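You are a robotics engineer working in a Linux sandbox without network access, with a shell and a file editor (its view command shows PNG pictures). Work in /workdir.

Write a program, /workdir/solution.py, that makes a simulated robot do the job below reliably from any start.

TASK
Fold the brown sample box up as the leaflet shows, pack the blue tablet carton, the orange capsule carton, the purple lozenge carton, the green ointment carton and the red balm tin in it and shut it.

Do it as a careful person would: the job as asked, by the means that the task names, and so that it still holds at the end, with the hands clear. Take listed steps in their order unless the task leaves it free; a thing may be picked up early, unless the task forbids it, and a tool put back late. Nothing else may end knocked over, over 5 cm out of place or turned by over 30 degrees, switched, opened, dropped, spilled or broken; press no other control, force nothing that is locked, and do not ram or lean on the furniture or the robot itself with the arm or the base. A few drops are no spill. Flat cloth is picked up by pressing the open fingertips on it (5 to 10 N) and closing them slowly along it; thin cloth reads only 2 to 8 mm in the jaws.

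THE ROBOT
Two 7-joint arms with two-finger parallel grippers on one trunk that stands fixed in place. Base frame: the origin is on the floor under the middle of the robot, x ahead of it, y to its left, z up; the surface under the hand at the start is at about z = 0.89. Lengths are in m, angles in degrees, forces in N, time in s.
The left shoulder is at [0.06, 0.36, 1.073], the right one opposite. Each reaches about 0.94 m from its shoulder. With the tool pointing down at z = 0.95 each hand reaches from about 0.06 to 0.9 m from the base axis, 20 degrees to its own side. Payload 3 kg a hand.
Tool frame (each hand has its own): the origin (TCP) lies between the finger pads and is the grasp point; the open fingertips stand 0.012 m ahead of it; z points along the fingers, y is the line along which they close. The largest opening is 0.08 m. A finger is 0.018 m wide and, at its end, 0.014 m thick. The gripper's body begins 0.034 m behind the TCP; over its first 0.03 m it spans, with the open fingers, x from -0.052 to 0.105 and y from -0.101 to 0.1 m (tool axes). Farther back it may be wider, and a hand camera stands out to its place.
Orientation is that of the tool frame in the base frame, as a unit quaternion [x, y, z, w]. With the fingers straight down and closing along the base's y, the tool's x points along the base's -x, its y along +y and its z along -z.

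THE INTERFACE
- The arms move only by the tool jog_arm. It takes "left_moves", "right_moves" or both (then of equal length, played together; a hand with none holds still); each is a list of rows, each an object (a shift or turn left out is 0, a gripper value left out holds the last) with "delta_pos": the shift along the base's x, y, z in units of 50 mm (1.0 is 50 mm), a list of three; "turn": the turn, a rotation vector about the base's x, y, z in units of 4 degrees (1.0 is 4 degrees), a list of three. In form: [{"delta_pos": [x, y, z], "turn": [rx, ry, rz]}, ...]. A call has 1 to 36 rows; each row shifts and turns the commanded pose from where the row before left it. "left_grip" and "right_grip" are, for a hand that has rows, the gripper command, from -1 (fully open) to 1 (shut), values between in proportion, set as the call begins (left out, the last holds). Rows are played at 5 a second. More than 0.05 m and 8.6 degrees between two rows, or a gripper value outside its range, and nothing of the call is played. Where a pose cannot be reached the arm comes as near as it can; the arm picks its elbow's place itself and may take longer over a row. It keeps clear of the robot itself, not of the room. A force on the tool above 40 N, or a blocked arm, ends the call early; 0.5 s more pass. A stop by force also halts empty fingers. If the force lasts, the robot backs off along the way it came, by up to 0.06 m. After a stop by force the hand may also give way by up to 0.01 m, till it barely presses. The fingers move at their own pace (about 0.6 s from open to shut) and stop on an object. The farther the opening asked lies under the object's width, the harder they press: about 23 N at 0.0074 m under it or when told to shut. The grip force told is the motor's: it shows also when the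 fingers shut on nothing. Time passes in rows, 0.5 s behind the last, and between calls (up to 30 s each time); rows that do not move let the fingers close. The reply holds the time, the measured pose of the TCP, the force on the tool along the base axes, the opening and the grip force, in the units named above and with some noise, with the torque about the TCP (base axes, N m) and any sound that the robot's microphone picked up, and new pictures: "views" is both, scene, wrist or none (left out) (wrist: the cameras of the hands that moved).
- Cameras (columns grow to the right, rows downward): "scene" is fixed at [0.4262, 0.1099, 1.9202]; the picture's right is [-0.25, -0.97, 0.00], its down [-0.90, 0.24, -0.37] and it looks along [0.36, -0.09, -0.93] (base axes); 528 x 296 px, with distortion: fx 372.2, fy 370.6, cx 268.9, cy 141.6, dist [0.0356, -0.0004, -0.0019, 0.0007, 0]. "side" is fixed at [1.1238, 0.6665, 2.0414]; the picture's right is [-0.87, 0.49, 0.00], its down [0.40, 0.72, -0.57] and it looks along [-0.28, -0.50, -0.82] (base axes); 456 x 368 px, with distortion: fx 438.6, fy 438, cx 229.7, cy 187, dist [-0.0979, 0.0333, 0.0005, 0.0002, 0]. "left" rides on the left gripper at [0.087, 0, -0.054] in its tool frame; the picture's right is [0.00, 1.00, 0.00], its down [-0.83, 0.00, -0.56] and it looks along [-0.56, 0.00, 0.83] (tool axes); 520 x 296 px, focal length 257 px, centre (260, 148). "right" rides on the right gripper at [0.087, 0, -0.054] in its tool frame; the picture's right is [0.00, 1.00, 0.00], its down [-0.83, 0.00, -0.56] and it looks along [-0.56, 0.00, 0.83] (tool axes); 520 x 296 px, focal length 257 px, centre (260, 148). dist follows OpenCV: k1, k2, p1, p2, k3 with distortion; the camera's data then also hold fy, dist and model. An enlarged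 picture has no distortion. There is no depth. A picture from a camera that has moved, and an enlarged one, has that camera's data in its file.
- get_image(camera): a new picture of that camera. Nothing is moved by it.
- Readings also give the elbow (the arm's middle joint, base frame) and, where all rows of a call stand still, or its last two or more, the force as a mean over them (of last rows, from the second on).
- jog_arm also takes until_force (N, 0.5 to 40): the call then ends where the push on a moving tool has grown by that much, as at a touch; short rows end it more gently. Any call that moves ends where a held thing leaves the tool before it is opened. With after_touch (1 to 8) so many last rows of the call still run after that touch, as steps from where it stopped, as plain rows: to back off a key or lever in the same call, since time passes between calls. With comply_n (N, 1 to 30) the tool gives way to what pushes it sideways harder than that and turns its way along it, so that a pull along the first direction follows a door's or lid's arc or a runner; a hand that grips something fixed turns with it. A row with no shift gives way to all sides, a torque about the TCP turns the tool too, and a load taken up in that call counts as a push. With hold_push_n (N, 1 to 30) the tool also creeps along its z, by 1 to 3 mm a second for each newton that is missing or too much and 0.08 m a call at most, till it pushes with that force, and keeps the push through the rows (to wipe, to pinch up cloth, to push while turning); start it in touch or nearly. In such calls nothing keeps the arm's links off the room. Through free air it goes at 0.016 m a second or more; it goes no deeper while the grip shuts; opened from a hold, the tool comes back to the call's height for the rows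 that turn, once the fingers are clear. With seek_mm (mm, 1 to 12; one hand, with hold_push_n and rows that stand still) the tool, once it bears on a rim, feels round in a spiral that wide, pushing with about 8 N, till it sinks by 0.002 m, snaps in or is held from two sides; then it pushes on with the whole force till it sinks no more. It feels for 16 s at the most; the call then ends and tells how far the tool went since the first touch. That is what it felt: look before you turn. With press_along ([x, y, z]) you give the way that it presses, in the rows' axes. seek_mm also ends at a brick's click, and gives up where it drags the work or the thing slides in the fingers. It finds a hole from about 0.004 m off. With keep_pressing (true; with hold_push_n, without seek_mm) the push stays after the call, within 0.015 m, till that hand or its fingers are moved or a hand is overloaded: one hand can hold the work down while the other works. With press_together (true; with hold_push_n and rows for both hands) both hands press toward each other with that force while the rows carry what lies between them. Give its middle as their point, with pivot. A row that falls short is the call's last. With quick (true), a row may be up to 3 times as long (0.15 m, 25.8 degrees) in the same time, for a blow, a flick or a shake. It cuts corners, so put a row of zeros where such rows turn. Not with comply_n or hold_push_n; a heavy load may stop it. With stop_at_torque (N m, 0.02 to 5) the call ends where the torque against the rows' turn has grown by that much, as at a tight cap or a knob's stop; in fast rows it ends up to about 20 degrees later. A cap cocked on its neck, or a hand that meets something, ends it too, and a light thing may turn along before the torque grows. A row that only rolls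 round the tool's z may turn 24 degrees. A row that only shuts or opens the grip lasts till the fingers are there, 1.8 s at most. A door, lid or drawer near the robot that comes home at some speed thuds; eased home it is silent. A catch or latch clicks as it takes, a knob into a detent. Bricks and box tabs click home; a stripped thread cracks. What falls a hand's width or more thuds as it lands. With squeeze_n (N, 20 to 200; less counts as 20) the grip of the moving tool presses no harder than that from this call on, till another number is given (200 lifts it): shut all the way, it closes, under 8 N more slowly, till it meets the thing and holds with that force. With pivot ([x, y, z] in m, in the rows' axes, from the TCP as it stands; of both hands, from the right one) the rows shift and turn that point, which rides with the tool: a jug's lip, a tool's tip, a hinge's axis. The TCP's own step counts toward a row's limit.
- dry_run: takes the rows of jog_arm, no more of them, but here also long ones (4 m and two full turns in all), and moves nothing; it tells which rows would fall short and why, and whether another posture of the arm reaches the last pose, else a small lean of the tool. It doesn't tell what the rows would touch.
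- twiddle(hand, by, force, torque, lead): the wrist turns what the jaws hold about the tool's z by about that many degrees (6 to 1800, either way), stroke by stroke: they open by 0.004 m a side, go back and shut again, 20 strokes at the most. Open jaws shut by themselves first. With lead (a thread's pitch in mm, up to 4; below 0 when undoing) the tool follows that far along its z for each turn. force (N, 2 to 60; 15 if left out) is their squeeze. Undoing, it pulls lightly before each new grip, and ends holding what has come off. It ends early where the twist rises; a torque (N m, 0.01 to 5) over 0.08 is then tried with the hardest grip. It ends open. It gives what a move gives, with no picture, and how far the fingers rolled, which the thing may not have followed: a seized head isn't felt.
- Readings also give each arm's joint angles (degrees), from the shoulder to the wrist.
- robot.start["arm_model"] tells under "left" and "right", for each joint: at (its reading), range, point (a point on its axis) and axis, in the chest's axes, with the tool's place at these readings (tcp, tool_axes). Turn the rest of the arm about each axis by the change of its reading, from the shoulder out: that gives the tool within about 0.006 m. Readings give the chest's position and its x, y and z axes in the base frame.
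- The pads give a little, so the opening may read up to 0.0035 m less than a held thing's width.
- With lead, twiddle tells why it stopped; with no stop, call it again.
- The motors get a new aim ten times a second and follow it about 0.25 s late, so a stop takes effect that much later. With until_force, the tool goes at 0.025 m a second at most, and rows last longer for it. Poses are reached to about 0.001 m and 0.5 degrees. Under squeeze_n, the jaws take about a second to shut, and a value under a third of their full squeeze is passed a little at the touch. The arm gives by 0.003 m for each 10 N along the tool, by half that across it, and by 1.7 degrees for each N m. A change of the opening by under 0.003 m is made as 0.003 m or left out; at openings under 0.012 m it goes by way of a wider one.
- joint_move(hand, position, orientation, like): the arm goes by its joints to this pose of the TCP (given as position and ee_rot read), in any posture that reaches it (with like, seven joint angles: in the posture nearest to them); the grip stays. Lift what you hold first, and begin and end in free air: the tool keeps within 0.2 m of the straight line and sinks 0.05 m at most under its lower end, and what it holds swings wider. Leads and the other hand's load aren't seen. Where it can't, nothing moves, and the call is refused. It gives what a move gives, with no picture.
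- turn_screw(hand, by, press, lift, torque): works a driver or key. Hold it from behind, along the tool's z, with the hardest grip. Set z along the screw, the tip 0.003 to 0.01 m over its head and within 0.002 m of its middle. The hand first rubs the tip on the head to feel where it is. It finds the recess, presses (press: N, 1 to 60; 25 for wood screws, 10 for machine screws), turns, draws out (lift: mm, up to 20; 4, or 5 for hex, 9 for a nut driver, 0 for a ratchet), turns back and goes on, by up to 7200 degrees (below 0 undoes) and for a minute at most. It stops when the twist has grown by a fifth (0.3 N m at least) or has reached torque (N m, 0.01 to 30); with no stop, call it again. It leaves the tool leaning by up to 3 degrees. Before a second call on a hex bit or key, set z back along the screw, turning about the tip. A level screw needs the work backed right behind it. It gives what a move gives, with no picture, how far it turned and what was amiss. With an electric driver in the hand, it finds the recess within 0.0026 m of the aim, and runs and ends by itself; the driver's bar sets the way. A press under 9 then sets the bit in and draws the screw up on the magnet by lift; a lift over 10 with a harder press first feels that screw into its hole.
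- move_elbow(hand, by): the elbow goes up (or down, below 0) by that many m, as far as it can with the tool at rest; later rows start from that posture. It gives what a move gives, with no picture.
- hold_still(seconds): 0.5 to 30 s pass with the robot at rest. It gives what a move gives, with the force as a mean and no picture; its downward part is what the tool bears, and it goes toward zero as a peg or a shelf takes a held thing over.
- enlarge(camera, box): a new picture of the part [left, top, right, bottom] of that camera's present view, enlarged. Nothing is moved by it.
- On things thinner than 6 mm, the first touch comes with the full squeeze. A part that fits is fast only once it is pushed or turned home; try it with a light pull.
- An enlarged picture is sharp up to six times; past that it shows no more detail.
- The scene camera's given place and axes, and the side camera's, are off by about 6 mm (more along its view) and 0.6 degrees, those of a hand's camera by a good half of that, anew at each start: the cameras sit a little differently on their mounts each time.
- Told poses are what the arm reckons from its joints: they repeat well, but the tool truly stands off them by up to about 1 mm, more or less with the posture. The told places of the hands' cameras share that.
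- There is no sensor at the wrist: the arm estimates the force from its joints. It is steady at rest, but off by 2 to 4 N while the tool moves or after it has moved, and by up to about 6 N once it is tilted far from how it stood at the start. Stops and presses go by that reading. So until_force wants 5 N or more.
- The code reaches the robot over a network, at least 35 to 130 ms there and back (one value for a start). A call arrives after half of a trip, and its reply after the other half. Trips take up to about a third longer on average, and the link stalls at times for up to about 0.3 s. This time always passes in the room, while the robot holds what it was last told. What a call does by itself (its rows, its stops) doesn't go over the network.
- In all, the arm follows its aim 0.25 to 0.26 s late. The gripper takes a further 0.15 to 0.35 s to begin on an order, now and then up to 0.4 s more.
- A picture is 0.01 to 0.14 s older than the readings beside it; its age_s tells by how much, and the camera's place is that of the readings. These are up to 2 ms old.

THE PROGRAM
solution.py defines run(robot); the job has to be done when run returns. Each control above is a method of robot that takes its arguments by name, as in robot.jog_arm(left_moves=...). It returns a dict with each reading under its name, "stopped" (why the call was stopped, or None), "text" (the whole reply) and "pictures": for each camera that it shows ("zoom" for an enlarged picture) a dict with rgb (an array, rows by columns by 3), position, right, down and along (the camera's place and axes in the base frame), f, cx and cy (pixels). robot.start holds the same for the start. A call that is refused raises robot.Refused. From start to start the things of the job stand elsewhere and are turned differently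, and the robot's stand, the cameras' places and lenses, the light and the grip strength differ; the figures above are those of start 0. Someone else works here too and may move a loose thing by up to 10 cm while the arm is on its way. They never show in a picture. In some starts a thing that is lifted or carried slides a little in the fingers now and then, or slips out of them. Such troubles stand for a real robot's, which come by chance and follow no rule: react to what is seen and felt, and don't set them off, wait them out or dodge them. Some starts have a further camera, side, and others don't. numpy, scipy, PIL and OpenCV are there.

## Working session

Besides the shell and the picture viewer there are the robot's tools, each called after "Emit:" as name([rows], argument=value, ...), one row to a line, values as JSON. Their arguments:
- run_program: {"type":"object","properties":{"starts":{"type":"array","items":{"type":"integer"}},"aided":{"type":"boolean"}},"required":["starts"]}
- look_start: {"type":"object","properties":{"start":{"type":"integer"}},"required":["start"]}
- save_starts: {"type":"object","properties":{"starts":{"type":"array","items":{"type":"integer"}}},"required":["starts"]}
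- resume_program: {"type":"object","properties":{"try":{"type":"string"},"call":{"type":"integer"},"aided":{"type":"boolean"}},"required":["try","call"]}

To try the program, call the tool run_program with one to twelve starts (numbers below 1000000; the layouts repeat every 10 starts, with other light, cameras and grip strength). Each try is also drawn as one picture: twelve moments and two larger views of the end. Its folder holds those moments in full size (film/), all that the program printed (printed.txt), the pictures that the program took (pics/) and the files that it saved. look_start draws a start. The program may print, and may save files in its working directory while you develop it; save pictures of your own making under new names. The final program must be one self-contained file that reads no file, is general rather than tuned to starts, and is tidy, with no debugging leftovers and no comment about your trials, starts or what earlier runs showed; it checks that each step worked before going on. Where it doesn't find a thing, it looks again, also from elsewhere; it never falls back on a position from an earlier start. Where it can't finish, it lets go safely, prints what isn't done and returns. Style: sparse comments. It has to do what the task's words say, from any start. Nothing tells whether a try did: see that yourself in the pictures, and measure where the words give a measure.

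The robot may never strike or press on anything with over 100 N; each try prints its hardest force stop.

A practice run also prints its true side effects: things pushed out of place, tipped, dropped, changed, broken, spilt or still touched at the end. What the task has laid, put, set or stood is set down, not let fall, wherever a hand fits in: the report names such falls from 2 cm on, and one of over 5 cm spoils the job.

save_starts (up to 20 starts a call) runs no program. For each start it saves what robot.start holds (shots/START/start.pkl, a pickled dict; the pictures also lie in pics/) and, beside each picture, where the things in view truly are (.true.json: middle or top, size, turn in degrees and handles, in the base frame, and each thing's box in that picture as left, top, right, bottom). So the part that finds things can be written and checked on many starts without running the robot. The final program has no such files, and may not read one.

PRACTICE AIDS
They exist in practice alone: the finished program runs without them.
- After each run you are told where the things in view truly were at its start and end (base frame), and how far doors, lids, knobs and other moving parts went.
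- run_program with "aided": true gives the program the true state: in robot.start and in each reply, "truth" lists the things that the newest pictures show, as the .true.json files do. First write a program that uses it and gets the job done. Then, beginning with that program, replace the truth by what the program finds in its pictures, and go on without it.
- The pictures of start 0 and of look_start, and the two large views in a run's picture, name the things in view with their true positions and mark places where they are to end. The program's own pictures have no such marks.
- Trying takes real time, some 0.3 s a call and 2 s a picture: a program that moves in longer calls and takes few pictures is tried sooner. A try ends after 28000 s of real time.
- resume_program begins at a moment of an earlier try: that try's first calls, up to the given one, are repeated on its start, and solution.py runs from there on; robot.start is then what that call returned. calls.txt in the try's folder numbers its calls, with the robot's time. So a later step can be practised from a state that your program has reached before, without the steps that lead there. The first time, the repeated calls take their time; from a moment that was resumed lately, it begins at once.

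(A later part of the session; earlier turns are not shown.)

```bash
cd /workdir && ls && cat src/10_rig.py
```

```text
dev
pics
runs
shots
solution.py
src
start0
view
"""Fold the sample box, pack the five samples and shut it.

Box frame (mm): origin on the table under the middle of the base, v toward the
lid, u along the lid's hinge (away from the robot), w up.
"""
import re

import cv2
import numpy as np
from scipy import ndimage, optimize
from scipy.spatial.transform import Rotation

TABLE = 0.89
HANDS = ('left', 'right')
SIDE = {'left': 1, 'right': -1}
U, V, W = np.eye(3)


class Trouble(Exception):
    pass


class Slipped(Trouble):
    pass


def sin(a):
    return np.sin(np.radians(a))


def cos(a):
    return np.cos(np.radians(a))


def unit(v):
    v = np.asarray(v, float)
    return v / np.linalg.norm(v)


def turn(axis, angle):
    return Rotation.from_rotvec(unit(axis) * np.radians(angle)).as_matrix()


def aim(z, x):
    """Tool axes with the fingers along z and the camera toward x."""
    z = unit(z)
    x = unit(x - z * (z @ x))
    return np.column_stack([x, np.cross(z, x), z])


def other(hand):
    return 'left' if hand == 'right' else 'right'


class Place:
    """A frame that lies on the table."""

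    def __init__(self, x, y, yaw):
        self.origin = np.array([x, y, TABLE])
        self.yaw = yaw
        self.axes = turn(W, yaw)

    def point(self, p):
        return self.origin + np.asarray(p, float) @ self.axes.T / 1000

    def local(self, p):
        return (np.asarray(p) - self.origin) @ self.axes * 1000

    def tip(self, p, R):
        """The tool pose that puts the middle of the fingertips at p."""
        return self.point(p - 12 * R[:, 2]), self.axes @ R


class Rig:
    """The two arms, moved along lists of poses."""

    def __init__(self, robot):
        self.robot = robot
        self.state = robot.start
        self.goal = {h: self.pose(h) for h in HANDS}

    def pose(self, hand):
        return (np.array(self.state[hand + '_position']),
                Rotation.from_quat(self.state[hand + '_ee_rot']).as_matrix())

    def force(self, hand):
        return np.array(self.state[hand + '_contact_force'])

    def opening(self, hand):
        return self.state[hand + '_opening'] * 1000

    def steps(self, hand, path, step, swing):
        p, R = self.goal[hand]
        poses = []
        for q, Q in path:
            spin = Rotation.from_matrix(Q @ R.T).as_rotvec()
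            n = int(np.ceil(max(np.linalg.norm(q - p) * 1000 / step, np.degrees(np.linalg.norm(spin)) / swing, 1e-6)))
            poses += [(p + (q - p) * f, Rotation.from_rotvec(spin * f).as_matrix() @ R)
                      for f in np.arange(1, n + 1) / n]
            p, R = q, Q
        return poses

    def rows(self, hand, poses):
        return [{'delta_pos': ((q - p) / 0.05).tolist(),
                 'turn': (Rotation.from_matrix(Q @ R.T).as_rotvec(degrees=True) / 4).tolist()}
                for (p, R), (q, Q) in zip([self.goal[hand]] + poses, poses)]

    def go(self, paths, grips=None, step=40, swing=8, holding=False, **options):
        """Play the paths together. Openings and steps are in mm. Tells whether a touch ended it."""
        for h, gap in (grips or {}).items():
            options[h + '_grip'] = float(np.clip(1 - gap / 40, -1, 1))
        todo = {h: self.steps(h, path, step, swing) for h, path in paths.items()}
        while any(todo.values()):
            count = min(36, max(map(len, todo.values())))
            part = {h: (poses + paths[h][-1:] * count)[:count] for h, poses in todo.items()}
            self.state = self.robot.jog_arm(**{h + '_moves': self.rows(h, p) for h, p in part.items()}, **options)
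            stopped = self.state['stopped']
            if not stopped:
                self.goal.update({h: p[-1] for h, p in part.items()})
                todo = {h: poses[count:] for h, poses in todo.items()}
                continue
            self.goal = {h: self.pose(h) for h in HANDS}
            if 'as was asked' in stopped:
                return True
            if 'left the tool' not in stopped:
                raise Trouble(stopped)
            if holding:
                raise Slipped(stopped)
            row = re.search(r'row (\d+)', stopped)
            done = int(row.group(1)) - 1 if row else count - 1
            todo = {h: self.steps(h, poses[done:] or paths[h][-1:], step, swing) for h, poses in todo.items()}
        return False

    def move(self, hand, path, gap=None, **options):
        return self.go({hand: path}, None if gap is None else {hand: gap}, **options)

    def grip(self, hand, gap, force=200):
        self.move(hand, [self.goal[hand]], gap, squeeze_n=force)
        return self.opening(hand)

    def wait(self, seconds):
        self.state = self.robot.hold_still(seconds=seconds)

    def sync(self, hand):
        self.goal[hand] = self.pose(hand)

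    def shifted(self, hand, by):
        p, R = self.goal[hand]
        return p + np.asarray(by) / 1000, R

    def route(self, hand, pose, clear):
        """Up to the height `clear`, across, and down; the wrist turns the way that its joint allows."""
        def split(R):
            axis = np.cross(-W, R[:, 2])
            lean = axis / max(np.linalg.norm(axis), 1e-9) * np.arccos(np.clip(-R[2, 2], -1, 1))
            x = Rotation.from_rotvec(-lean).apply(R[:, 0])
            return lean, (np.degrees(np.arctan2(-SIDE[hand] * x[1], x[0])) - 65) % 360 + 65

        (p, R), (q, Q) = self.goal[hand], pose
        (lean0, twist0), (lean1, twist1) = split(R), split(Q)
        a = np.array([*p[:2], max(p[2], TABLE + clear / 1000)])
        b = np.array([*q[:2], max(q[2], TABLE + clear / 1000)])
        n = int(max(np.linalg.norm(b - a) / 0.038,
                    (abs(twist1 - twist0) + np.degrees(np.linalg.norm(lean1 - lean0))) / 7.8)) + 1
        path = [(a, R)]
        for f in np.linspace(0, 1, n + 1)[1:]:
            twist = twist0 + (twist1 - twist0) * f
            upright = aim(-W, np.array([cos(twist), -SIDE[hand] * sin(twist), 0]))
            path.append((a + (b - a) * f, Rotation.from_rotvec(lean0 + (lean1 - lean0) * f).as_matrix() @ upright))
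        return path + [pose]

    def travel(self, poses, grips=None, clear=100):
        self.go({h: self.route(h, pose, clear) for h, pose in poses.items()}, grips)
        for hand in poses:
            self.sync(hand)
```

```bash
cd /workdir && cat src/50_fold.py && cat src/aid.py && cat dev/r1.py dev/r2.py dev/b.sh dev/sheet.py
```

```text
HALF_U, HALF_V, WALL = 96.5, 74.0, 47.0
WORK = Place(0.62, 0.04, 0)
PACKING = Place(0.625, -0.08, 0)


def leaning(hand, lean):
    """Fingers tilted toward the box from the hand's own side, closing along u, camera on top."""
    return aim(-SIDE[hand] * sin(lean) * V - cos(lean) * W, -SIDE[hand] * V)


def lid_axes(angle):
    """The lid's hinge, its direction and its outward normal when it has been pushed up by that angle."""
    back = min(angle * 0.92, 90)
    hinge = HALF_V * V + 1.5 * W + WALL * (cos(back) * V + sin(back) * W)
    return hinge, cos(angle) * V + sin(angle) * W, sin(angle) * V - cos(angle) * W


class Job:
    def __init__(self, robot):
        self.rig = Rig(robot)
        self.box = None

    def pressing(self, hand, pose, depth):
        """The pose pushed into the table; the arm gives outward under load, which is offset here."""
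        p, R = pose
        outward = unit([p[0] - 0.06, p[1] - 0.36 * SIDE[hand], 0])
        return p - (W * depth + outward * 0.15 * max(depth, 0)) / 1000, R

    def holder(self, hand, spot, depth):
        u, v, R = spot
        return self.pressing(hand, self.box.tip(np.array([u, v, 2 + 9 * abs(R[2, 0])]), R), depth)

    def let_go(self, hand):
        self.rig.move(hand, [self.rig.shifted(hand, 12 * W)], step=8)
        self.rig.move(hand, [self.rig.shifted(hand, 25 * W - 60 * self.rig.goal[hand][1][:, 2])])

    def park(self, *hands):
        self.rig.travel({h: (np.array([0.55, 0.04 + 0.36 * SIDE[h], 1.12]), leaning(h, 30)) for h in hands}, clear=130)

    def hold(self, helper, spot, hand, pose, gap):
        """Bring both hands to their places and pin the card down with the helper's fingertips."""
        self.rig.travel({hand: pose, helper: self.holder(helper, spot, -40)}, {hand: gap, helper: 0})
        self.press(helper, lambda depth: self.holder(helper, spot, depth), 25)

    def press(self, hand, pose_at, force):
        """Press with about that force. Gives the depth that it took."""
        rig = self.rig
        rig.move(hand, [pose_at(-6)], step=20)
        free = rig.force(hand)[2]
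        rig.move(hand, [pose_at(9)], step=5)
        depth = np.clip(9 * force / max(rig.force(hand)[2] - free, 1), 9, 16)
        rig.move(hand, [pose_at(depth)], step=5)
        return depth

    def fold_panel(self, hand, hinge, out, cam, length, over, spot):
        """Lift a flat panel by its edge, fold it over to the angle `over` and let the crease set."""
        rig, box, helper = self.rig, self.box, other(hand)
        hinge = np.array([*hinge, 0.0])
        heel_at = length + 4 - 80

        def rolled(roll):
            return aim(sin(roll) * out - cos(roll) * W, cam)

        def across(roll):
            return cos(roll) * out + sin(roll) * W

        def heel(roll, gap, depth):
            mid = hinge + out * heel_at + W * (3 + max(0, 12 * sin(roll))) + across(roll) * gap / 2
            return self.pressing(hand, box.tip(mid, rolled(roll + 0.5 * (depth > 5))), depth)

        def toe(s, w, roll=-3):
            return box.tip(hinge + out * s + W * w - across(roll) * 40, rolled(roll))

        def face(angle, r):
            return np.array([r * cos(angle) + 1.5 * sin(angle), 1.5 + r * sin(angle) - 1.5 * cos(angle)])

        def span(angle):
            roll = 0
            for _ in range(12):
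                d = face(angle, length) - [heel_at, 3 + max(0, 12 * sin(roll))]
                roll = np.degrees(np.arctan2(d[1], d[0])) - 0.25
            return roll, np.linalg.norm(d)

        # One finger presses inside the crease, the other grips the cut edge, and the hand rolls.
        self.hold(helper, spot, hand, heel(-1.8, 80, -30), 80)
        press = self.press(hand, lambda depth: heel(-1.8, 80, depth), 21)
        rig.move(hand, [heel(-1.8, 74, press)], 62, squeeze_n=20)
        gap = rig.grip(hand, 62, 20) + 1
        LOG(self, 'sq', hand)
        found = hinge + out * ((box.local(rig.pose(hand)[0]) - hinge) @ out + gap / 2 - length)
        print('found', found - hinge)
        hinge, heel_at = hinge + out * (heel_at + 37 + gap / 2 - length), length - gap
        roll, gap = span(25)
        rig.move(hand, [heel(*span(a), press) for a in range(5, 26, 5)], gap - 7)
        LOG(self, 's1', hand)
        rig.move(hand, [heel(roll, gap, 4), heel(roll, gap, -4)], step=6)
        rig.move(hand, [heel(roll, 76, -4)] * 2, 80)
        # The edge now stands clear of the table, and the pad carries it on round.
        hinge = found
        rig.sync(hand)
        for start, below, stop in ((7, 4.2, 37), (15, 10, 82)):
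            rig.move(hand, [toe(length + 7, 14), toe(length + 6, face(start, length)[1] - below)], step=12)
            LOG(self, 'open', hand)
            rig.move(hand, [toe(*face(a, length) - [3, below]) for a in np.arange(start, stop + 1, 5)], step=5)
            LOG(self, 's2', hand)
        rig.move(hand, [toe(*face(a, length - 12)) for a in np.linspace(90, over, 10)], step=5)
        rig.wait(10)
        LOG(self, 'over', hand)
        rig.move(hand, [toe(*face(a, length - 12)) for a in np.linspace(over, 80, 6)]
                 + [toe(length / 2, length - 10), toe(length / 2, length + 25)], step=15)
        LOG(self, 'off', hand)

    def fold_sides(self):
        rig = self.rig
        self.fold_panel('right', (-HALF_U, 10), -U, -V, WALL, 148, (0, 175, leaning('left', 45)))
        self.let_go('left')
        self.locate()
        held = np.array([-HALF_U, -10, WALL - 22])
        rig.travel({'right': self.box.tip(held, aim(-W, -V))}, {'right': 40}, clear=80)
        rig.grip('right', 0)
        LOG(self, 'pinch', 'right')
        rig.move('right', [WORK.tip(held, aim(-W, -V))], step=10, swing=2)
        rig.grip('right', 30)
        rig.move('right', [rig.shifted('right', 60 * W)], step=20)
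        self.park('right')
        self.locate()
        self.fold_panel('left', (HALF_U, -10), U, V, WALL, 148, (0, -152, leaning('right', 45)))

    def fold_ears(self, hand, over):
        """The right hand turns the front ears in, the left hand the back ones."""
        rig, helper, end = self.rig, other(hand), SIDE[hand]

        def swung(side, angle, w=22):
            along = cos(angle) * end * V - sin(angle) * side * U
            return self.box.tip(np.array([side * HALF_U, end * 70.5, w]) + 41 * along, aim(-W, along))

        self.hold(helper, (0, -end * 163 + 11, leaning(helper, 45)), hand, swung(-1, 0, 80), 44)
        for side in (-1, 1):
            rig.travel({hand: swung(side, 0)}, {hand: 44}, clear=80)
            rig.grip(hand, 0)
            LOG(self, 'ear pinch', hand)
            rig.move(hand, [swung(side, a) for a in np.linspace(0, over, 20)[1:]])
            rig.wait(10)
            LOG(self, 'ear over', hand)
            print(rig.state[hand + '_joint angles'])
            rig.move(hand, [swung(side, a) for a in np.linspace(over, 85, 9)[1:]])
            rig.grip(hand, 20)
            rig.move(hand, [rig.shifted(hand, 55 * W)], step=20)
            LOG(self, 'ear off', hand)
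        self.let_go(helper)

    def roll_front_wall(self):
        """Tip the box to get a finger under the front wall, roll that over the ears and pinch it home."""
        rig, box = self.rig, self.box
        held = aim(-sin(20) * V - cos(20) * W, V)

        def holding(pitch, depth=0):
            R = turn(U, -pitch)
            p = R @ np.array([-HALF_U, 20 - HALF_V, 27]) + HALF_V * V
            return self.pressing('left', box.tip(p, R @ held), depth)

        def outside(u, wall, top, inner, r):
            p, angle = np.array([u, -HALF_V, 1.5]), 0
            for bend, length in ((wall, WALL), (top, 7), (inner, r)):
                angle += bend
                p = p + length * (sin(angle) * W - cos(angle) * V)
            return p, -sin(angle) * V - cos(angle) * W

        def pushing(angle, lean=50, off=0):
            past = max(angle - 90, 0)
            p, back = outside(-77, angle - past, 0.75 * past, 0.25 * past, 33)
            R = leaning('right', lean)
            return box.tip(p + back * (1.5 + off + 9 * abs(back @ R[:, 0])), R)

        def astride(inner_pad, gap):
            return box.tip(np.asarray(inner_pad) - gap / 2 * V, aim(-W, -U))

        def nudging(wall, top, inner, off=0):
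            p, back = outside(48, wall, top, inner, 38)
            return astride(p + back * (1.5 + off) - 14 * V, 46)

        rig.travel({'left': holding(0), 'right': box.tip(np.array([-77, -200, 9]), leaning('right', 50))},
                   {'left': 36, 'right': 0}, clear=80)
        rig.grip('left', 0)
        LOG(self, 'pinch', 'left')
        rig.move('left', [holding(a) for a in (3, 6, 9)])
        LOG(self, 'pitched', 'right')
        rig.move('right', [box.tip(np.array([-77, -164, 9]), leaning('right', 50))], step=10)
        rig.go({'left': [holding(a) for a in (6, 3, 0)], 'right': [pushing(a) for a in (13, 17, 22)]})
        rig.move('left', [holding(0, 8)], step=4)
        LOG(self, 'down', 'right')
        rig.move('right', [pushing(a) for a in range(25, 201, 5)])
        LOG(self, 'over', 'right', ['right', 'left'])
        rig.wait(6)
        rig.move('right', [pushing(a) for a in np.linspace(200, 80, 9)[1:]] + [pushing(80, 50, 35)])
        LOG(self, 'off', 'right', ['right', 'left'])

        rig.travel({'right': nudging(45, 45, 8, 12)}, {'right': 46}, clear=120)
        LOG(self, 'near', 'right', ['right', 'left'])
        rig.move('right', [nudging(a, 50, 8) for a in range(45, 91, 5)], step=6)
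        LOG(self, 'up', 'right', ['right', 'left'])
        rig.move('right', [nudging(90, 65, 10), astride([48, -41, 52], 46), astride([48, -38, 32], 46)], step=4)
        LOG(self, 'in', 'right', ['right', 'left'])
        SHOT(self, 'f1', 'right')
        for a in (40, 52, 64, 76):
            pad = np.array([48, -66 + 35 * cos(a), 48.5 - 35 * sin(a)])
            rig.move('right', [astride(pad, pad[1] + 77)], pad[1] + 77)
            LOG(self, 'a%d' % a, 'right', ['right', 'left'])
        rig.move('right', [astride([48, -65.5, 14], 10)], 0)
        rig.wait(2)
        LOG(self, 'click', 'right', ['right', 'left'])
        print(rig.state['text'][:400])
        SHOT(self, 'f2', 'right')
        rig.move('left', [holding(0)], step=4)
        rig.go({h: [rig.goal[h]] for h in HANDS}, {h: 30 for h in HANDS})
        rig.go({h: [rig.shifted(h, 70 * W)] for h in HANDS}, step=20)

    def carry_by_front_wall(self, place):
        rig = self.rig
        held = np.array([0, -70.5, 25]), aim(-W, -U)
        rig.travel({'right': self.box.tip(*held)}, {'right': 36}, clear=80)
        rig.grip('right', 0)
        LOG(self, 'pinch', 'right')
        rig.move('right', [place.tip(*held)], step=12, swing=2)
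        rig.grip('right', 30)
        rig.move('right', [rig.shifted('right', 60 * W)], step=20)

    def crease_flap(self):
        self.fold_panel('left', (45, 259), V, U, 40, 100, (-60, 225, aim(U - W, U)))
        self.let_go('right')

    def crease_wing(self, side):
        self.fold_panel('left', (side * 92, 215), side * U, V, 40, 157, (-side * 25, 141, aim(sin(25) * V - cos(25) * W, -V)))
        self.let_go('right')

    def behind_lid(self, angle, s):
        """The left fingertips against the outside of the lid, s from its hinge, with the lid at that angle."""
        hinge, along, out = lid_axes(angle)
        R = leaning('left', 50)
        if angle < 40:
            return self.box.tip(hinge + 138 * along + 1.5 * out - 9 * R[:, 0] + (138 - s) * R[:, 2], R)
        return self.box.tip(hinge + s * along + out * (1.5 + 9 * abs(out @ R[:, 0])), R)

    def raise_lid(self):
        """Tip the box to get a finger under the lid, and push the back wall up against the sides."""
        rig, box = self.rig, self.box

        def holding(pitch, depth=0):
            R = turn(U, pitch)
            return self.pressing('right', box.tip(R @ np.array([0, 5, 25]) - 75.5 * V, R @ aim(-W, -U)), depth)

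        def low(v):
            return box.tip(np.array([0, v, 10]), leaning('left', 50))

        rig.travel({'right': holding(0), 'left': low(305)}, {'right': 36, 'left': 0}, clear=80)
        rig.grip('right', 0)
        rig.move('right', [holding(a) for a in (2, 4, 6)])
        LOG(self, 'pitched', 'left', ['left', 'scene'])
        rig.move('left', [low(254)], step=10)
        LOG(self, 'under', 'left', ['left', 'scene'])
        rig.go({'right': [holding(a) for a in (4, 2, 0)], 'left': [self.behind_lid(a, 132) for a in (9, 11, 13)]})
        rig.move('right', [holding(0, 6)], step=3)
        LOG(self, 'down', 'left', ['left', 'scene'])
        rig.move('left', [self.behind_lid(a, np.interp(a, (13, 45), (132, 115))) for a in range(16, 101, 3)])
        LOG(self, 'up', 'left', ['left', 'right', 'scene'])
        SHOT(self, 'l1', 'side', P=(0, 60, 60))
        rig.wait(5)
        rig.move('left', [self.behind_lid(a, 115) for a in range(96, 39, -4)])
        rig.move('left', [rig.shifted('left', 70 * V)])
        rig.move('right', [holding(0)], step=3)
        rig.grip('right', 30)
        rig.move('right', [rig.shifted('right', 60 * W)], step=20)

    def shut_lid(self):
        """The left hand cups the lid and backs the box while the right one tucks the flap in."""
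        rig, box = self.rig, self.box

        def ahead(v, w, lean=45):
            """The right fingertips in front of the box, with their leading edge at v, w."""
            R = leaning('right', lean)
            return box.tip(np.array([0, v, w]) - 9 * R[:, 0], R)

        def pinning(depth):
            return self.pressing('right', ahead(-70.5 + 18 * cos(62), 50 + 18 * sin(62), 62), depth)

        def cupping(angle, off=0, back=0):
            tilt = np.interp(angle, (60, 155, 165, 180), (52, 27, 27, 17))
            forward = sin(tilt) * W - cos(tilt) * V
            hinge, along, out = lid_axes(angle)
            p = hinge + np.interp(angle, (70, 145), (115, 70)) * along
            p = p + out * (1.5 + off + 7 * abs(out @ forward)) - 43 * forward
            heel = (p - 36 * forward) @ V - HALF_V - 1.5
            if angle > 145:
                p = p - along * heel / (along @ V) * np.interp(angle, (145, 158), (0, 1))
            return box.tip(p + back * V, aim(-sin(tilt) * V - cos(tilt) * W, -U))

        rig.travel({'right': pinning(-25), 'left': cupping(52, back=45)}, {'right': 0, 'left': 72}, clear=130)
        self.press('right', pinning, 15)
        LOG(self, 'pin', 'right', ['left', 'right', 'scene'])
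        rig.move('left', [cupping(a) for a in range(51, 151, 3)], step=12)
        rig.wait(5)
        LOG(self, '150', 'left', ['left', 'right', 'scene'])
        SHOT(self, 's1', 'side', P=(0, 0, 60), half=0.15)
        rig.move('right', [pinning(-6)], step=4)
        rig.move('right', [ahead(-110, 78, 62), ahead(-110, 85)], step=12)
        rig.move('left', [cupping(a) for a in range(152, 163, 2)])
        LOG(self, '160', 'left', ['left', 'right', 'scene'])
        SHOT(self, 's2', 'side', P=(0, 0, 60), half=0.15)
        for v in (-76, -70, -62, -53):
            rig.move('right', [ahead(v, 85)], step=3)
            LOG(self, 'flap', 'right', ['left', 'right', 'scene'])
            print(self.box.local(things(rig.robot.get_image(camera='right'))['brown sample box']['centre']))
        SHOT(self, 's3', 'side', P=(0, 0, 60), half=0.15)
        rig.go({'left': [cupping(162 + k) for k in range(1, 10)], 'right': [ahead(-53 - k * 0.6, 85 - k * 2.3) for k in range(1, 10)]})
        LOG(self, 'in', 'right', ['left', 'right', 'scene'])
        SHOT(self, 's4', 'side', P=(0, 0, 60), half=0.15)
        rig.move('left', [cupping(a) for a in (173, 175)])
        LOG(self, 'in2', 'right', ['left', 'right', 'scene'])
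        rig.move('right', [ahead(-80, 68), ahead(-130, 80)], step=8)
        LOG(self, 'away', 'left', ['left', 'right', 'scene'])
        rig.move('left', [cupping(a) for a in (177, 180)] + [cupping(180, -8)], step=3)
        LOG(self, 'shut', 'left', ['left', 'right', 'scene'])
        SHOT(self, 's5', 'side', P=(0, 0, 60), half=0.15)
        rig.wait(10)
        rig.grip('left', 80)
        self.let_go('left')
        LOG(self, 'free', 'left', ['left', 'right', 'scene'])


# ---------------------------------------------------------------- dev only
from PIL import Image
np.set_printoptions(suppress=True, precision=4, linewidth=200)
SHORT={'left side':'Ns','right side':'Fs','left front ear':'NFe','right front ear':'FFe','left back ear':'NBe','right back ear':'FBe','front wall':'front','wall top':'top','inner wall':'inner','back wall':'back','lid':'lid','lid flap':'flap','left lid wing':'Nw','right lid wing':'Fw'}
def things(r): return {t['name'].replace('brown sample box ',''):t for t in r.get('truth') or []}
def angles(T): return ' '.join('%s=%.1f'%(SHORT[k],T[k]['now']) for k in SHORT if k in T and abs(T[k]['now'])>1.0)
VERBOSE=[1]
def LOG(job,tag,hand=None,cams=None):
    rig=job.rig; T={}
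    if VERBOSE[0] or cams:
        for c in cams or [hand]: T.update(things(rig.robot.get_image(camera=c)))
    s='  %s t=%.0f'%(tag,rig.state['clock'])
    for h in ([hand,other(hand)] if hand else HANDS):
        p,R=rig.pose(h); q=job.box.local(p+0.012*R[:,2]); g=job.box.local(rig.goal[h][0]+0.012*rig.goal[h][1][:,2])
        s+=' | %s %s e%s F%s o%.1f g%.0f'%(h[0].upper(),q.round().astype(int),(q-g).round().astype(int),(rig.force(h)@job.box.axes).round().astype(int),rig.opening(h),rig.state[h+'_grip_force'])
    print(s,'|',angles(T),' '.join(l for l in rig.state.get('text','').split('\n') if 'sound' in l.lower() or 'click' in l.lower())[:100])
PIV={'front wall':(0,-74),'back wall':(0,74),'left side':(-96.5,0),'right side':(96.5,0),'lid':(0,121),'wall top':(0,-121),'lid flap':(0,259),'left lid wing':(-92,190),'right lid wing':(92,190)}
def true_locate(job,cams=('scene','side','left','right')):
    T={}
    for c in cams:
        if c=='side' and 'side' not in job.rig.robot.start['pictures'] and not HAS_SIDE[0]: continue
        try: T.update(things(job.rig.robot.get_image(camera=c)))
        except job.rig.robot.Refused: HAS_SIDE[0]=0
    b=T['brown sample box']; A=[(0,0)];Q=[b['centre'][:2]]
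    flat=lambda *ks: all(k in T and abs(T[k]['now'])<4 for k in ks)
    for k,ok in (('front wall',1),('back wall',1),('left side',1),('right side',1),('lid',flat('back wall')),('wall top',flat('front wall')),('lid flap',flat('back wall','lid')),('left lid wing',flat('back wall','lid')),('right lid wing',flat('back wall','lid'))):
        if k in T and ok: A.append(PIV[k]);Q.append(T[k]['pivot'][:2])
    A=np.array(A)/1000;Q=np.array(Q);a=A-A.mean(0);q=Q-Q.mean(0)
    yaw=np.degrees(np.arctan2((a[:,0]*q[:,1]-a[:,1]*q[:,0]).sum(),(a*q).sum())) if len(A)>2 else b['yaw']
    yaw=np.clip(yaw,b['yaw']-.5,b['yaw']+.5)
    job.box=Place(*(Q.mean(0)-turn(W,yaw)[:2,:2]@A.mean(0)),yaw); job.T=T
    print('BOX',job.box.origin[:2],'%.1f'%yaw,'tilt',b['tilt'],angles(T))
HAS_SIDE=[1]
Job.locate=true_locate
CAM={}
def SHOT(job,name,cam='scene',P=(0,30,20),half=0.2):
    robot=job.rig.robot
    c=robot.get_image(camera=cam)['pictures'][cam]
    if cam in HANDS: Image.fromarray(c['rgb']).save(name+'.png'); return
    d=job.box.point(P)-c['position']; z=d@c['along']; x=c['cx']+c['f']*(d@c['right'])/z; y=c['cy']+c['f']*(d@c['down'])/z
    H,Wd=c['rgb'].shape[:2]; hw=min(c['f']*half/z,Wd/2); hh=hw*H/Wd
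    x=np.clip(x,hw,Wd-hw); y=np.clip(y,hh,H-hh)
    Image.fromarray(robot.enlarge(camera=cam,box=[int(x-hw),int(y-hh),int(x+hw),int(y+hh)])['pictures']['zoom']['rgb']).save(name+'.png')

class Ears:
    def __init__(s,r): s._r=r; s.start=r.start; s.Refused=r.Refused
    def __getattr__(s,n):
        f=getattr(s._r,n)
        def g(**k):
            o=f(**k)
            for l in o.get('text','').split('\n'):
                if n not in('get_image','enlarge') and l.strip() and not l.startswith(('left','right','clock','chest','truth')): print('   !',n,l[:200])
            return o
        return g
_init=Job.__init__
Job.__init__=lambda s,r:_init(s,Ears(r))
def run(robot):
    j=Job(robot); j.locate()
    j.fold_sides(); j.let_go('right'); j.locate()
    j.fold_ears('left',144); j.locate()
    j.fold_ears('right',144); j.park(*HANDS); j.locate()
    SHOT(j,'a'); SHOT(j,'b','side')
def run(robot):
    j=Job(robot); j.locate(); rig=j.rig
    j.shut_lid(); j.park(*HANDS); rig.wait(10); j.locate()
    SHOT(j,'g',P=(0,0,20),half=0.15); SHOT(j,'h','side',P=(0,0,20),half=0.15)
#!/bin/bash
# dev build: src/[0-9]*.py + aid + run file
cd /workdir; cat src/[0-9]*.py src/aid.py dev/$1 > solution.py; python3 -c "import ast;ast.parse(open('solution.py').read())"
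import sys,glob
from PIL import Image,ImageDraw
run=sorted(glob.glob('/workdir/runs/*'))[-1] if sys.argv[1]=='last' else '/workdir/runs/'+sys.argv[1]
cols=int(sys.argv[2]); fs=[f for a in sys.argv[3:] for f in sorted(glob.glob(f'{run}/{a}.png'))]
ims=[Image.open(f) for f in fs]
W=max(i.size[0] for i in ims);H=max(i.size[1] for i in ims)
M=Image.new('RGB',(W*cols,H*((len(ims)+cols-1)//cols)))
for k,(i,f) in enumerate(zip(ims,fs)):
    i=i.convert('RGB');ImageDraw.Draw(i).text((3,3),f.split('/')[-1][:-4],fill=(255,0,0)); M.paste(i,((k%cols)*W,(k//cols)*H))
M.save('/workdir/view/s.png');print(run,M.size)
```

```bash
cd /workdir && ls runs runs/034* runs/034*/pics | head -120; cat runs/034*/printed.txt; ls start0/pics view
```

```text
runs:
002_start9
003_start9
004_start8
005_start9
006_start9
007_start9
008_start8
009_start9
010_start4
011_start4
012_start4
013_start9
014_start4
015_start4
016_start4
017_start4
018_start4
019_start4
020_start4
021_start4
022_start4
023_start4
024_start4
025_start4
026_start4
027_start4
028_start4
029_start4
030_start4
031_start4
032_start4
033_start4
034_start4

runs/034_start4:
calls.txt
film
film.png
g.png
h.png
pics
printed.txt
s1.png
s2.png
s3.png
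s4.png
s5.png
solution.py

runs/034_start4/pics:
387_scene.json
387_scene.png
388_side.json
388_side.png
389_left.json
389_left.png
390_right.json
390_right.png
395_left.json
395_left.png
396_right.json
396_right.png
397_scene.json
397_scene.png
401_left.json
401_left.png
402_right.json
402_right.png
403_scene.json
403_scene.png
404_side.json
404_side.png
405_zoom.json
405_zoom.png
409_left.json
409_left.png
410_right.json
410_right.png
411_scene.json
411_scene.png
412_side.json
412_side.png
413_zoom.json
413_zoom.png
415_left.json
415_left.png
416_right.json
416_right.png
417_scene.json
417_scene.png
418_right.json
418_right.png
420_left.json
420_left.png
421_right.json
421_right.png
422_scene.json
422_scene.png
423_right.json
423_right.png
425_left.json
425_left.png
426_right.json
426_right.png
427_scene.json
427_scene.png
428_right.json
428_right.png
430_left.json
430_left.png
431_right.json
431_right.png
432_scene.json
432_scene.png
433_right.json
433_right.png
434_side.json
434_side.png
435_zoom.json
BOX [ 0.6206 -0.0823] -0.3 tilt 0 Ns=88.8 Fs=88.8 front=89.5 top=80.0 inner=99.0 lid=6.5 flap=53.0 Nw=94.2
  pin t=538 | R [  1 -68  58] e[ 2 -1  9] F[ 2 -6 20] o0.0 g33 | L [  0 256  89] e[-1  0  1] F[-1  0  0] o71.5 g0 | Ns=88.8 Fs=88.8 front=90.5 top=80.1 inner=98.9 lid=6.5 flap=53.0 Nw=94.2 Fw=94.7 
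  150 t=552 | L [ 0 49 68] e[0 1 2] F[-2  1  1] o71.5 g0 | R [  1 -68  58] e[ 2 -1  9] F[ 2 -6 19] o0.0 g34 | NBe=90.0 FBe=90.1 front=90.6 top=80.1 inner=98.9 back=90.5 lid=58.6 flap=53.0 Fw=94.6 
  160 t=559 | L [ 1 43 55] e[1 0 1] F[-1 -1  2] o71.7 g0 | R [   0 -116   79] e[0 0 0] F[ 1 -2  1] o0.0 g34 | Ns=88.8 Fs=88.8 FFe=89.6 FBe=90.0 front=89.5 top=80.3 inner=98.7 back=90.5 lid=69.9 flap=53.0 Fw=94.6 
  flap t=562 | R [  0 -83  79] e[ 0 -1  0] F[ 1 -2  1] o0.0 g34 | L [ 1 44 55] e[1 0 1] F[-1 -1  2] o71.5 g0 | Fs=88.8 FFe=89.6 FBe=89.9 front=89.5 top=80.3 inner=98.7 back=90.4 lid=69.8 flap=59.3 Nw=94.2 Fw=94.6 
[ 0.4074 -2.7473  1.    ]
  flap t=564 | R [ -1 -77  78] e[-1 -1 -1] F[ 1 -3  2] o0.0 g33 | L [ 1 44 55] e[1 0 1] F[-1  1  2] o71.5 g0 | FFe=89.6 FBe=89.5 front=89.5 top=80.3 inner=98.7 back=89.2 lid=71.2 flap=64.5 Nw=94.2 Fw=94.6 
[ 0.4074 -2.7473  1.    ]
  flap t=565 | R [ -1 -71  79] e[-1 -2  0] F[ 1 -6  2] o0.0 g34 | L [ 1 45 56] e[1 1 2] F[-1  4  3] o71.5 g0 | FFe=89.6 FBe=89.2 front=89.5 top=80.3 inner=98.7 back=85.3 lid=75.4 flap=67.3 Nw=94.2 Fw=94.6 
[ 0.4015 -1.7474  1.    ]
  flap t=567 | R [  0 -63  81] e[ 0 -4  2] F[  1 -10   4] o0.0 g33 | L [ 2 46 56] e[2 2 2] F[0 4 3] o72.0 g1 | FFe=89.6 FBe=89.2 front=89.5 top=80.3 inner=98.7 back=85.3 lid=76.1 flap=86.2 Nw=93.9 Fw=94.4 
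[ 1.3956 -0.7415  2.    ]
  in t=570 | R [  1 -69  67] e[ 1 -5  9] F[ 1 -9 18] o0.0 g34 | L [ 2 46 52] e[2 3 5] F[-2  9 10] o71.4 g0 | FFe=89.6 FBe=89.2 front=89.4 top=80.3 inner=98.7 back=85.9 lid=80.0 flap=72.4 Nw=93.3 Fw=93.8 
  in2 t=572 | R [  1 -69  67] e[ 1 -5  9] F[ 2 -9 17] o0.0 g33 | L [ 2 46 53] e[2 4 9] F[-3 12 15] o71.0 g0 | Fs=88.8 FFe=89.6 FBe=89.2 front=89.3 top=80.3 inner=98.7 back=85.9 lid=80.0 flap=71.8 Nw=93.3 Fw=93.8 
  away t=574 | L [ 1 42 44] e[1 1 1] F[0 1 3] o71.5 g0 | R [   0 -136   73] e[0 0 0] F[ 1 -2  2] o0.0 g34 | Ns=88.8 Fs=88.8 FFe=89.6 FBe=90.0 front=89.5 top=80.3 inner=98.7 back=90.5 lid=83.6 flap=50.2 Nw=93.3 Fw=93.8 
  shut t=576 | L [ 2 41 42] e[ 2  0 10] F[-3  4 16] o71.7 g1 | R [  -1 -136   74] e[-1  0  0] F[ 1 -2  2] o0.0 g33 | Ns=88.9 Fs=88.9 FFe=89.6 FBe=90.1 front=89.5 top=80.3 inner=98.7 back=90.6 lid=86.7 flap=22.8 Fw=93.8 
  free t=593 | L [  0  58 126] e[ 0 -1  0] F[0 0 0] o79.7 g0 | R [   0 -136   73] e[0 0 0] F[ 2 -2  1] o0.0 g33 | FFe=89.6 FBe=87.9 front=89.5 top=80.3 inner=98.7 back=69.0 lid=58.6 flap=28.2 Fw=93.8 
BOX [ 0.6223 -0.0958] -0.3 tilt 0 Ns=89.0 Fs=89.0 FFe=89.6 front=89.5 top=80.3 inner=98.7 lid=52.6 flap=28.2 Nw=93.3
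start0/pics:
000_left.json
000_left.png
000_right.json
000_right.png
000_scene.json
000_scene.png
000_side.json
000_side.png

view:
blank.png
f.png
leaf.png
m_scene.png
s.png
```

View /workdir/start0/pics/000_scene.png

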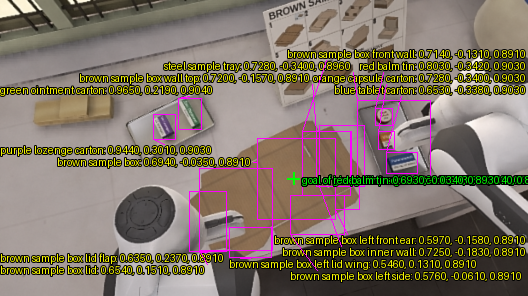

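View /workdir/view/leaf.png

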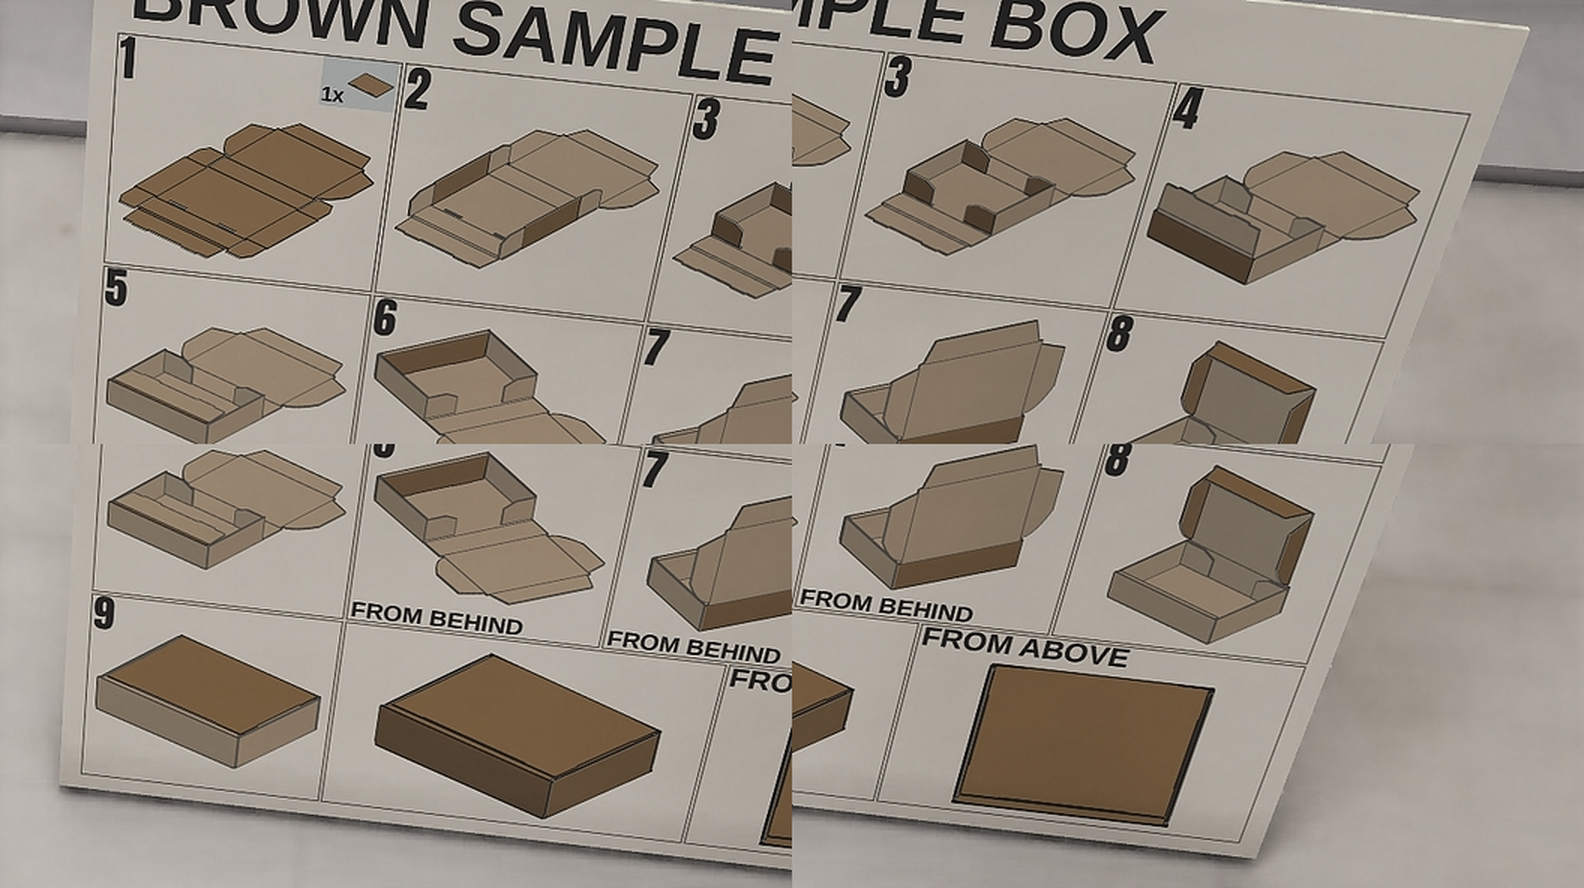

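```bash
cd /workdir && python3 dev/sheet.py last 3 s1 s2 s3 s4 s5 h
```

```text
/workdir/runs/034_start4 (1368, 746)
```

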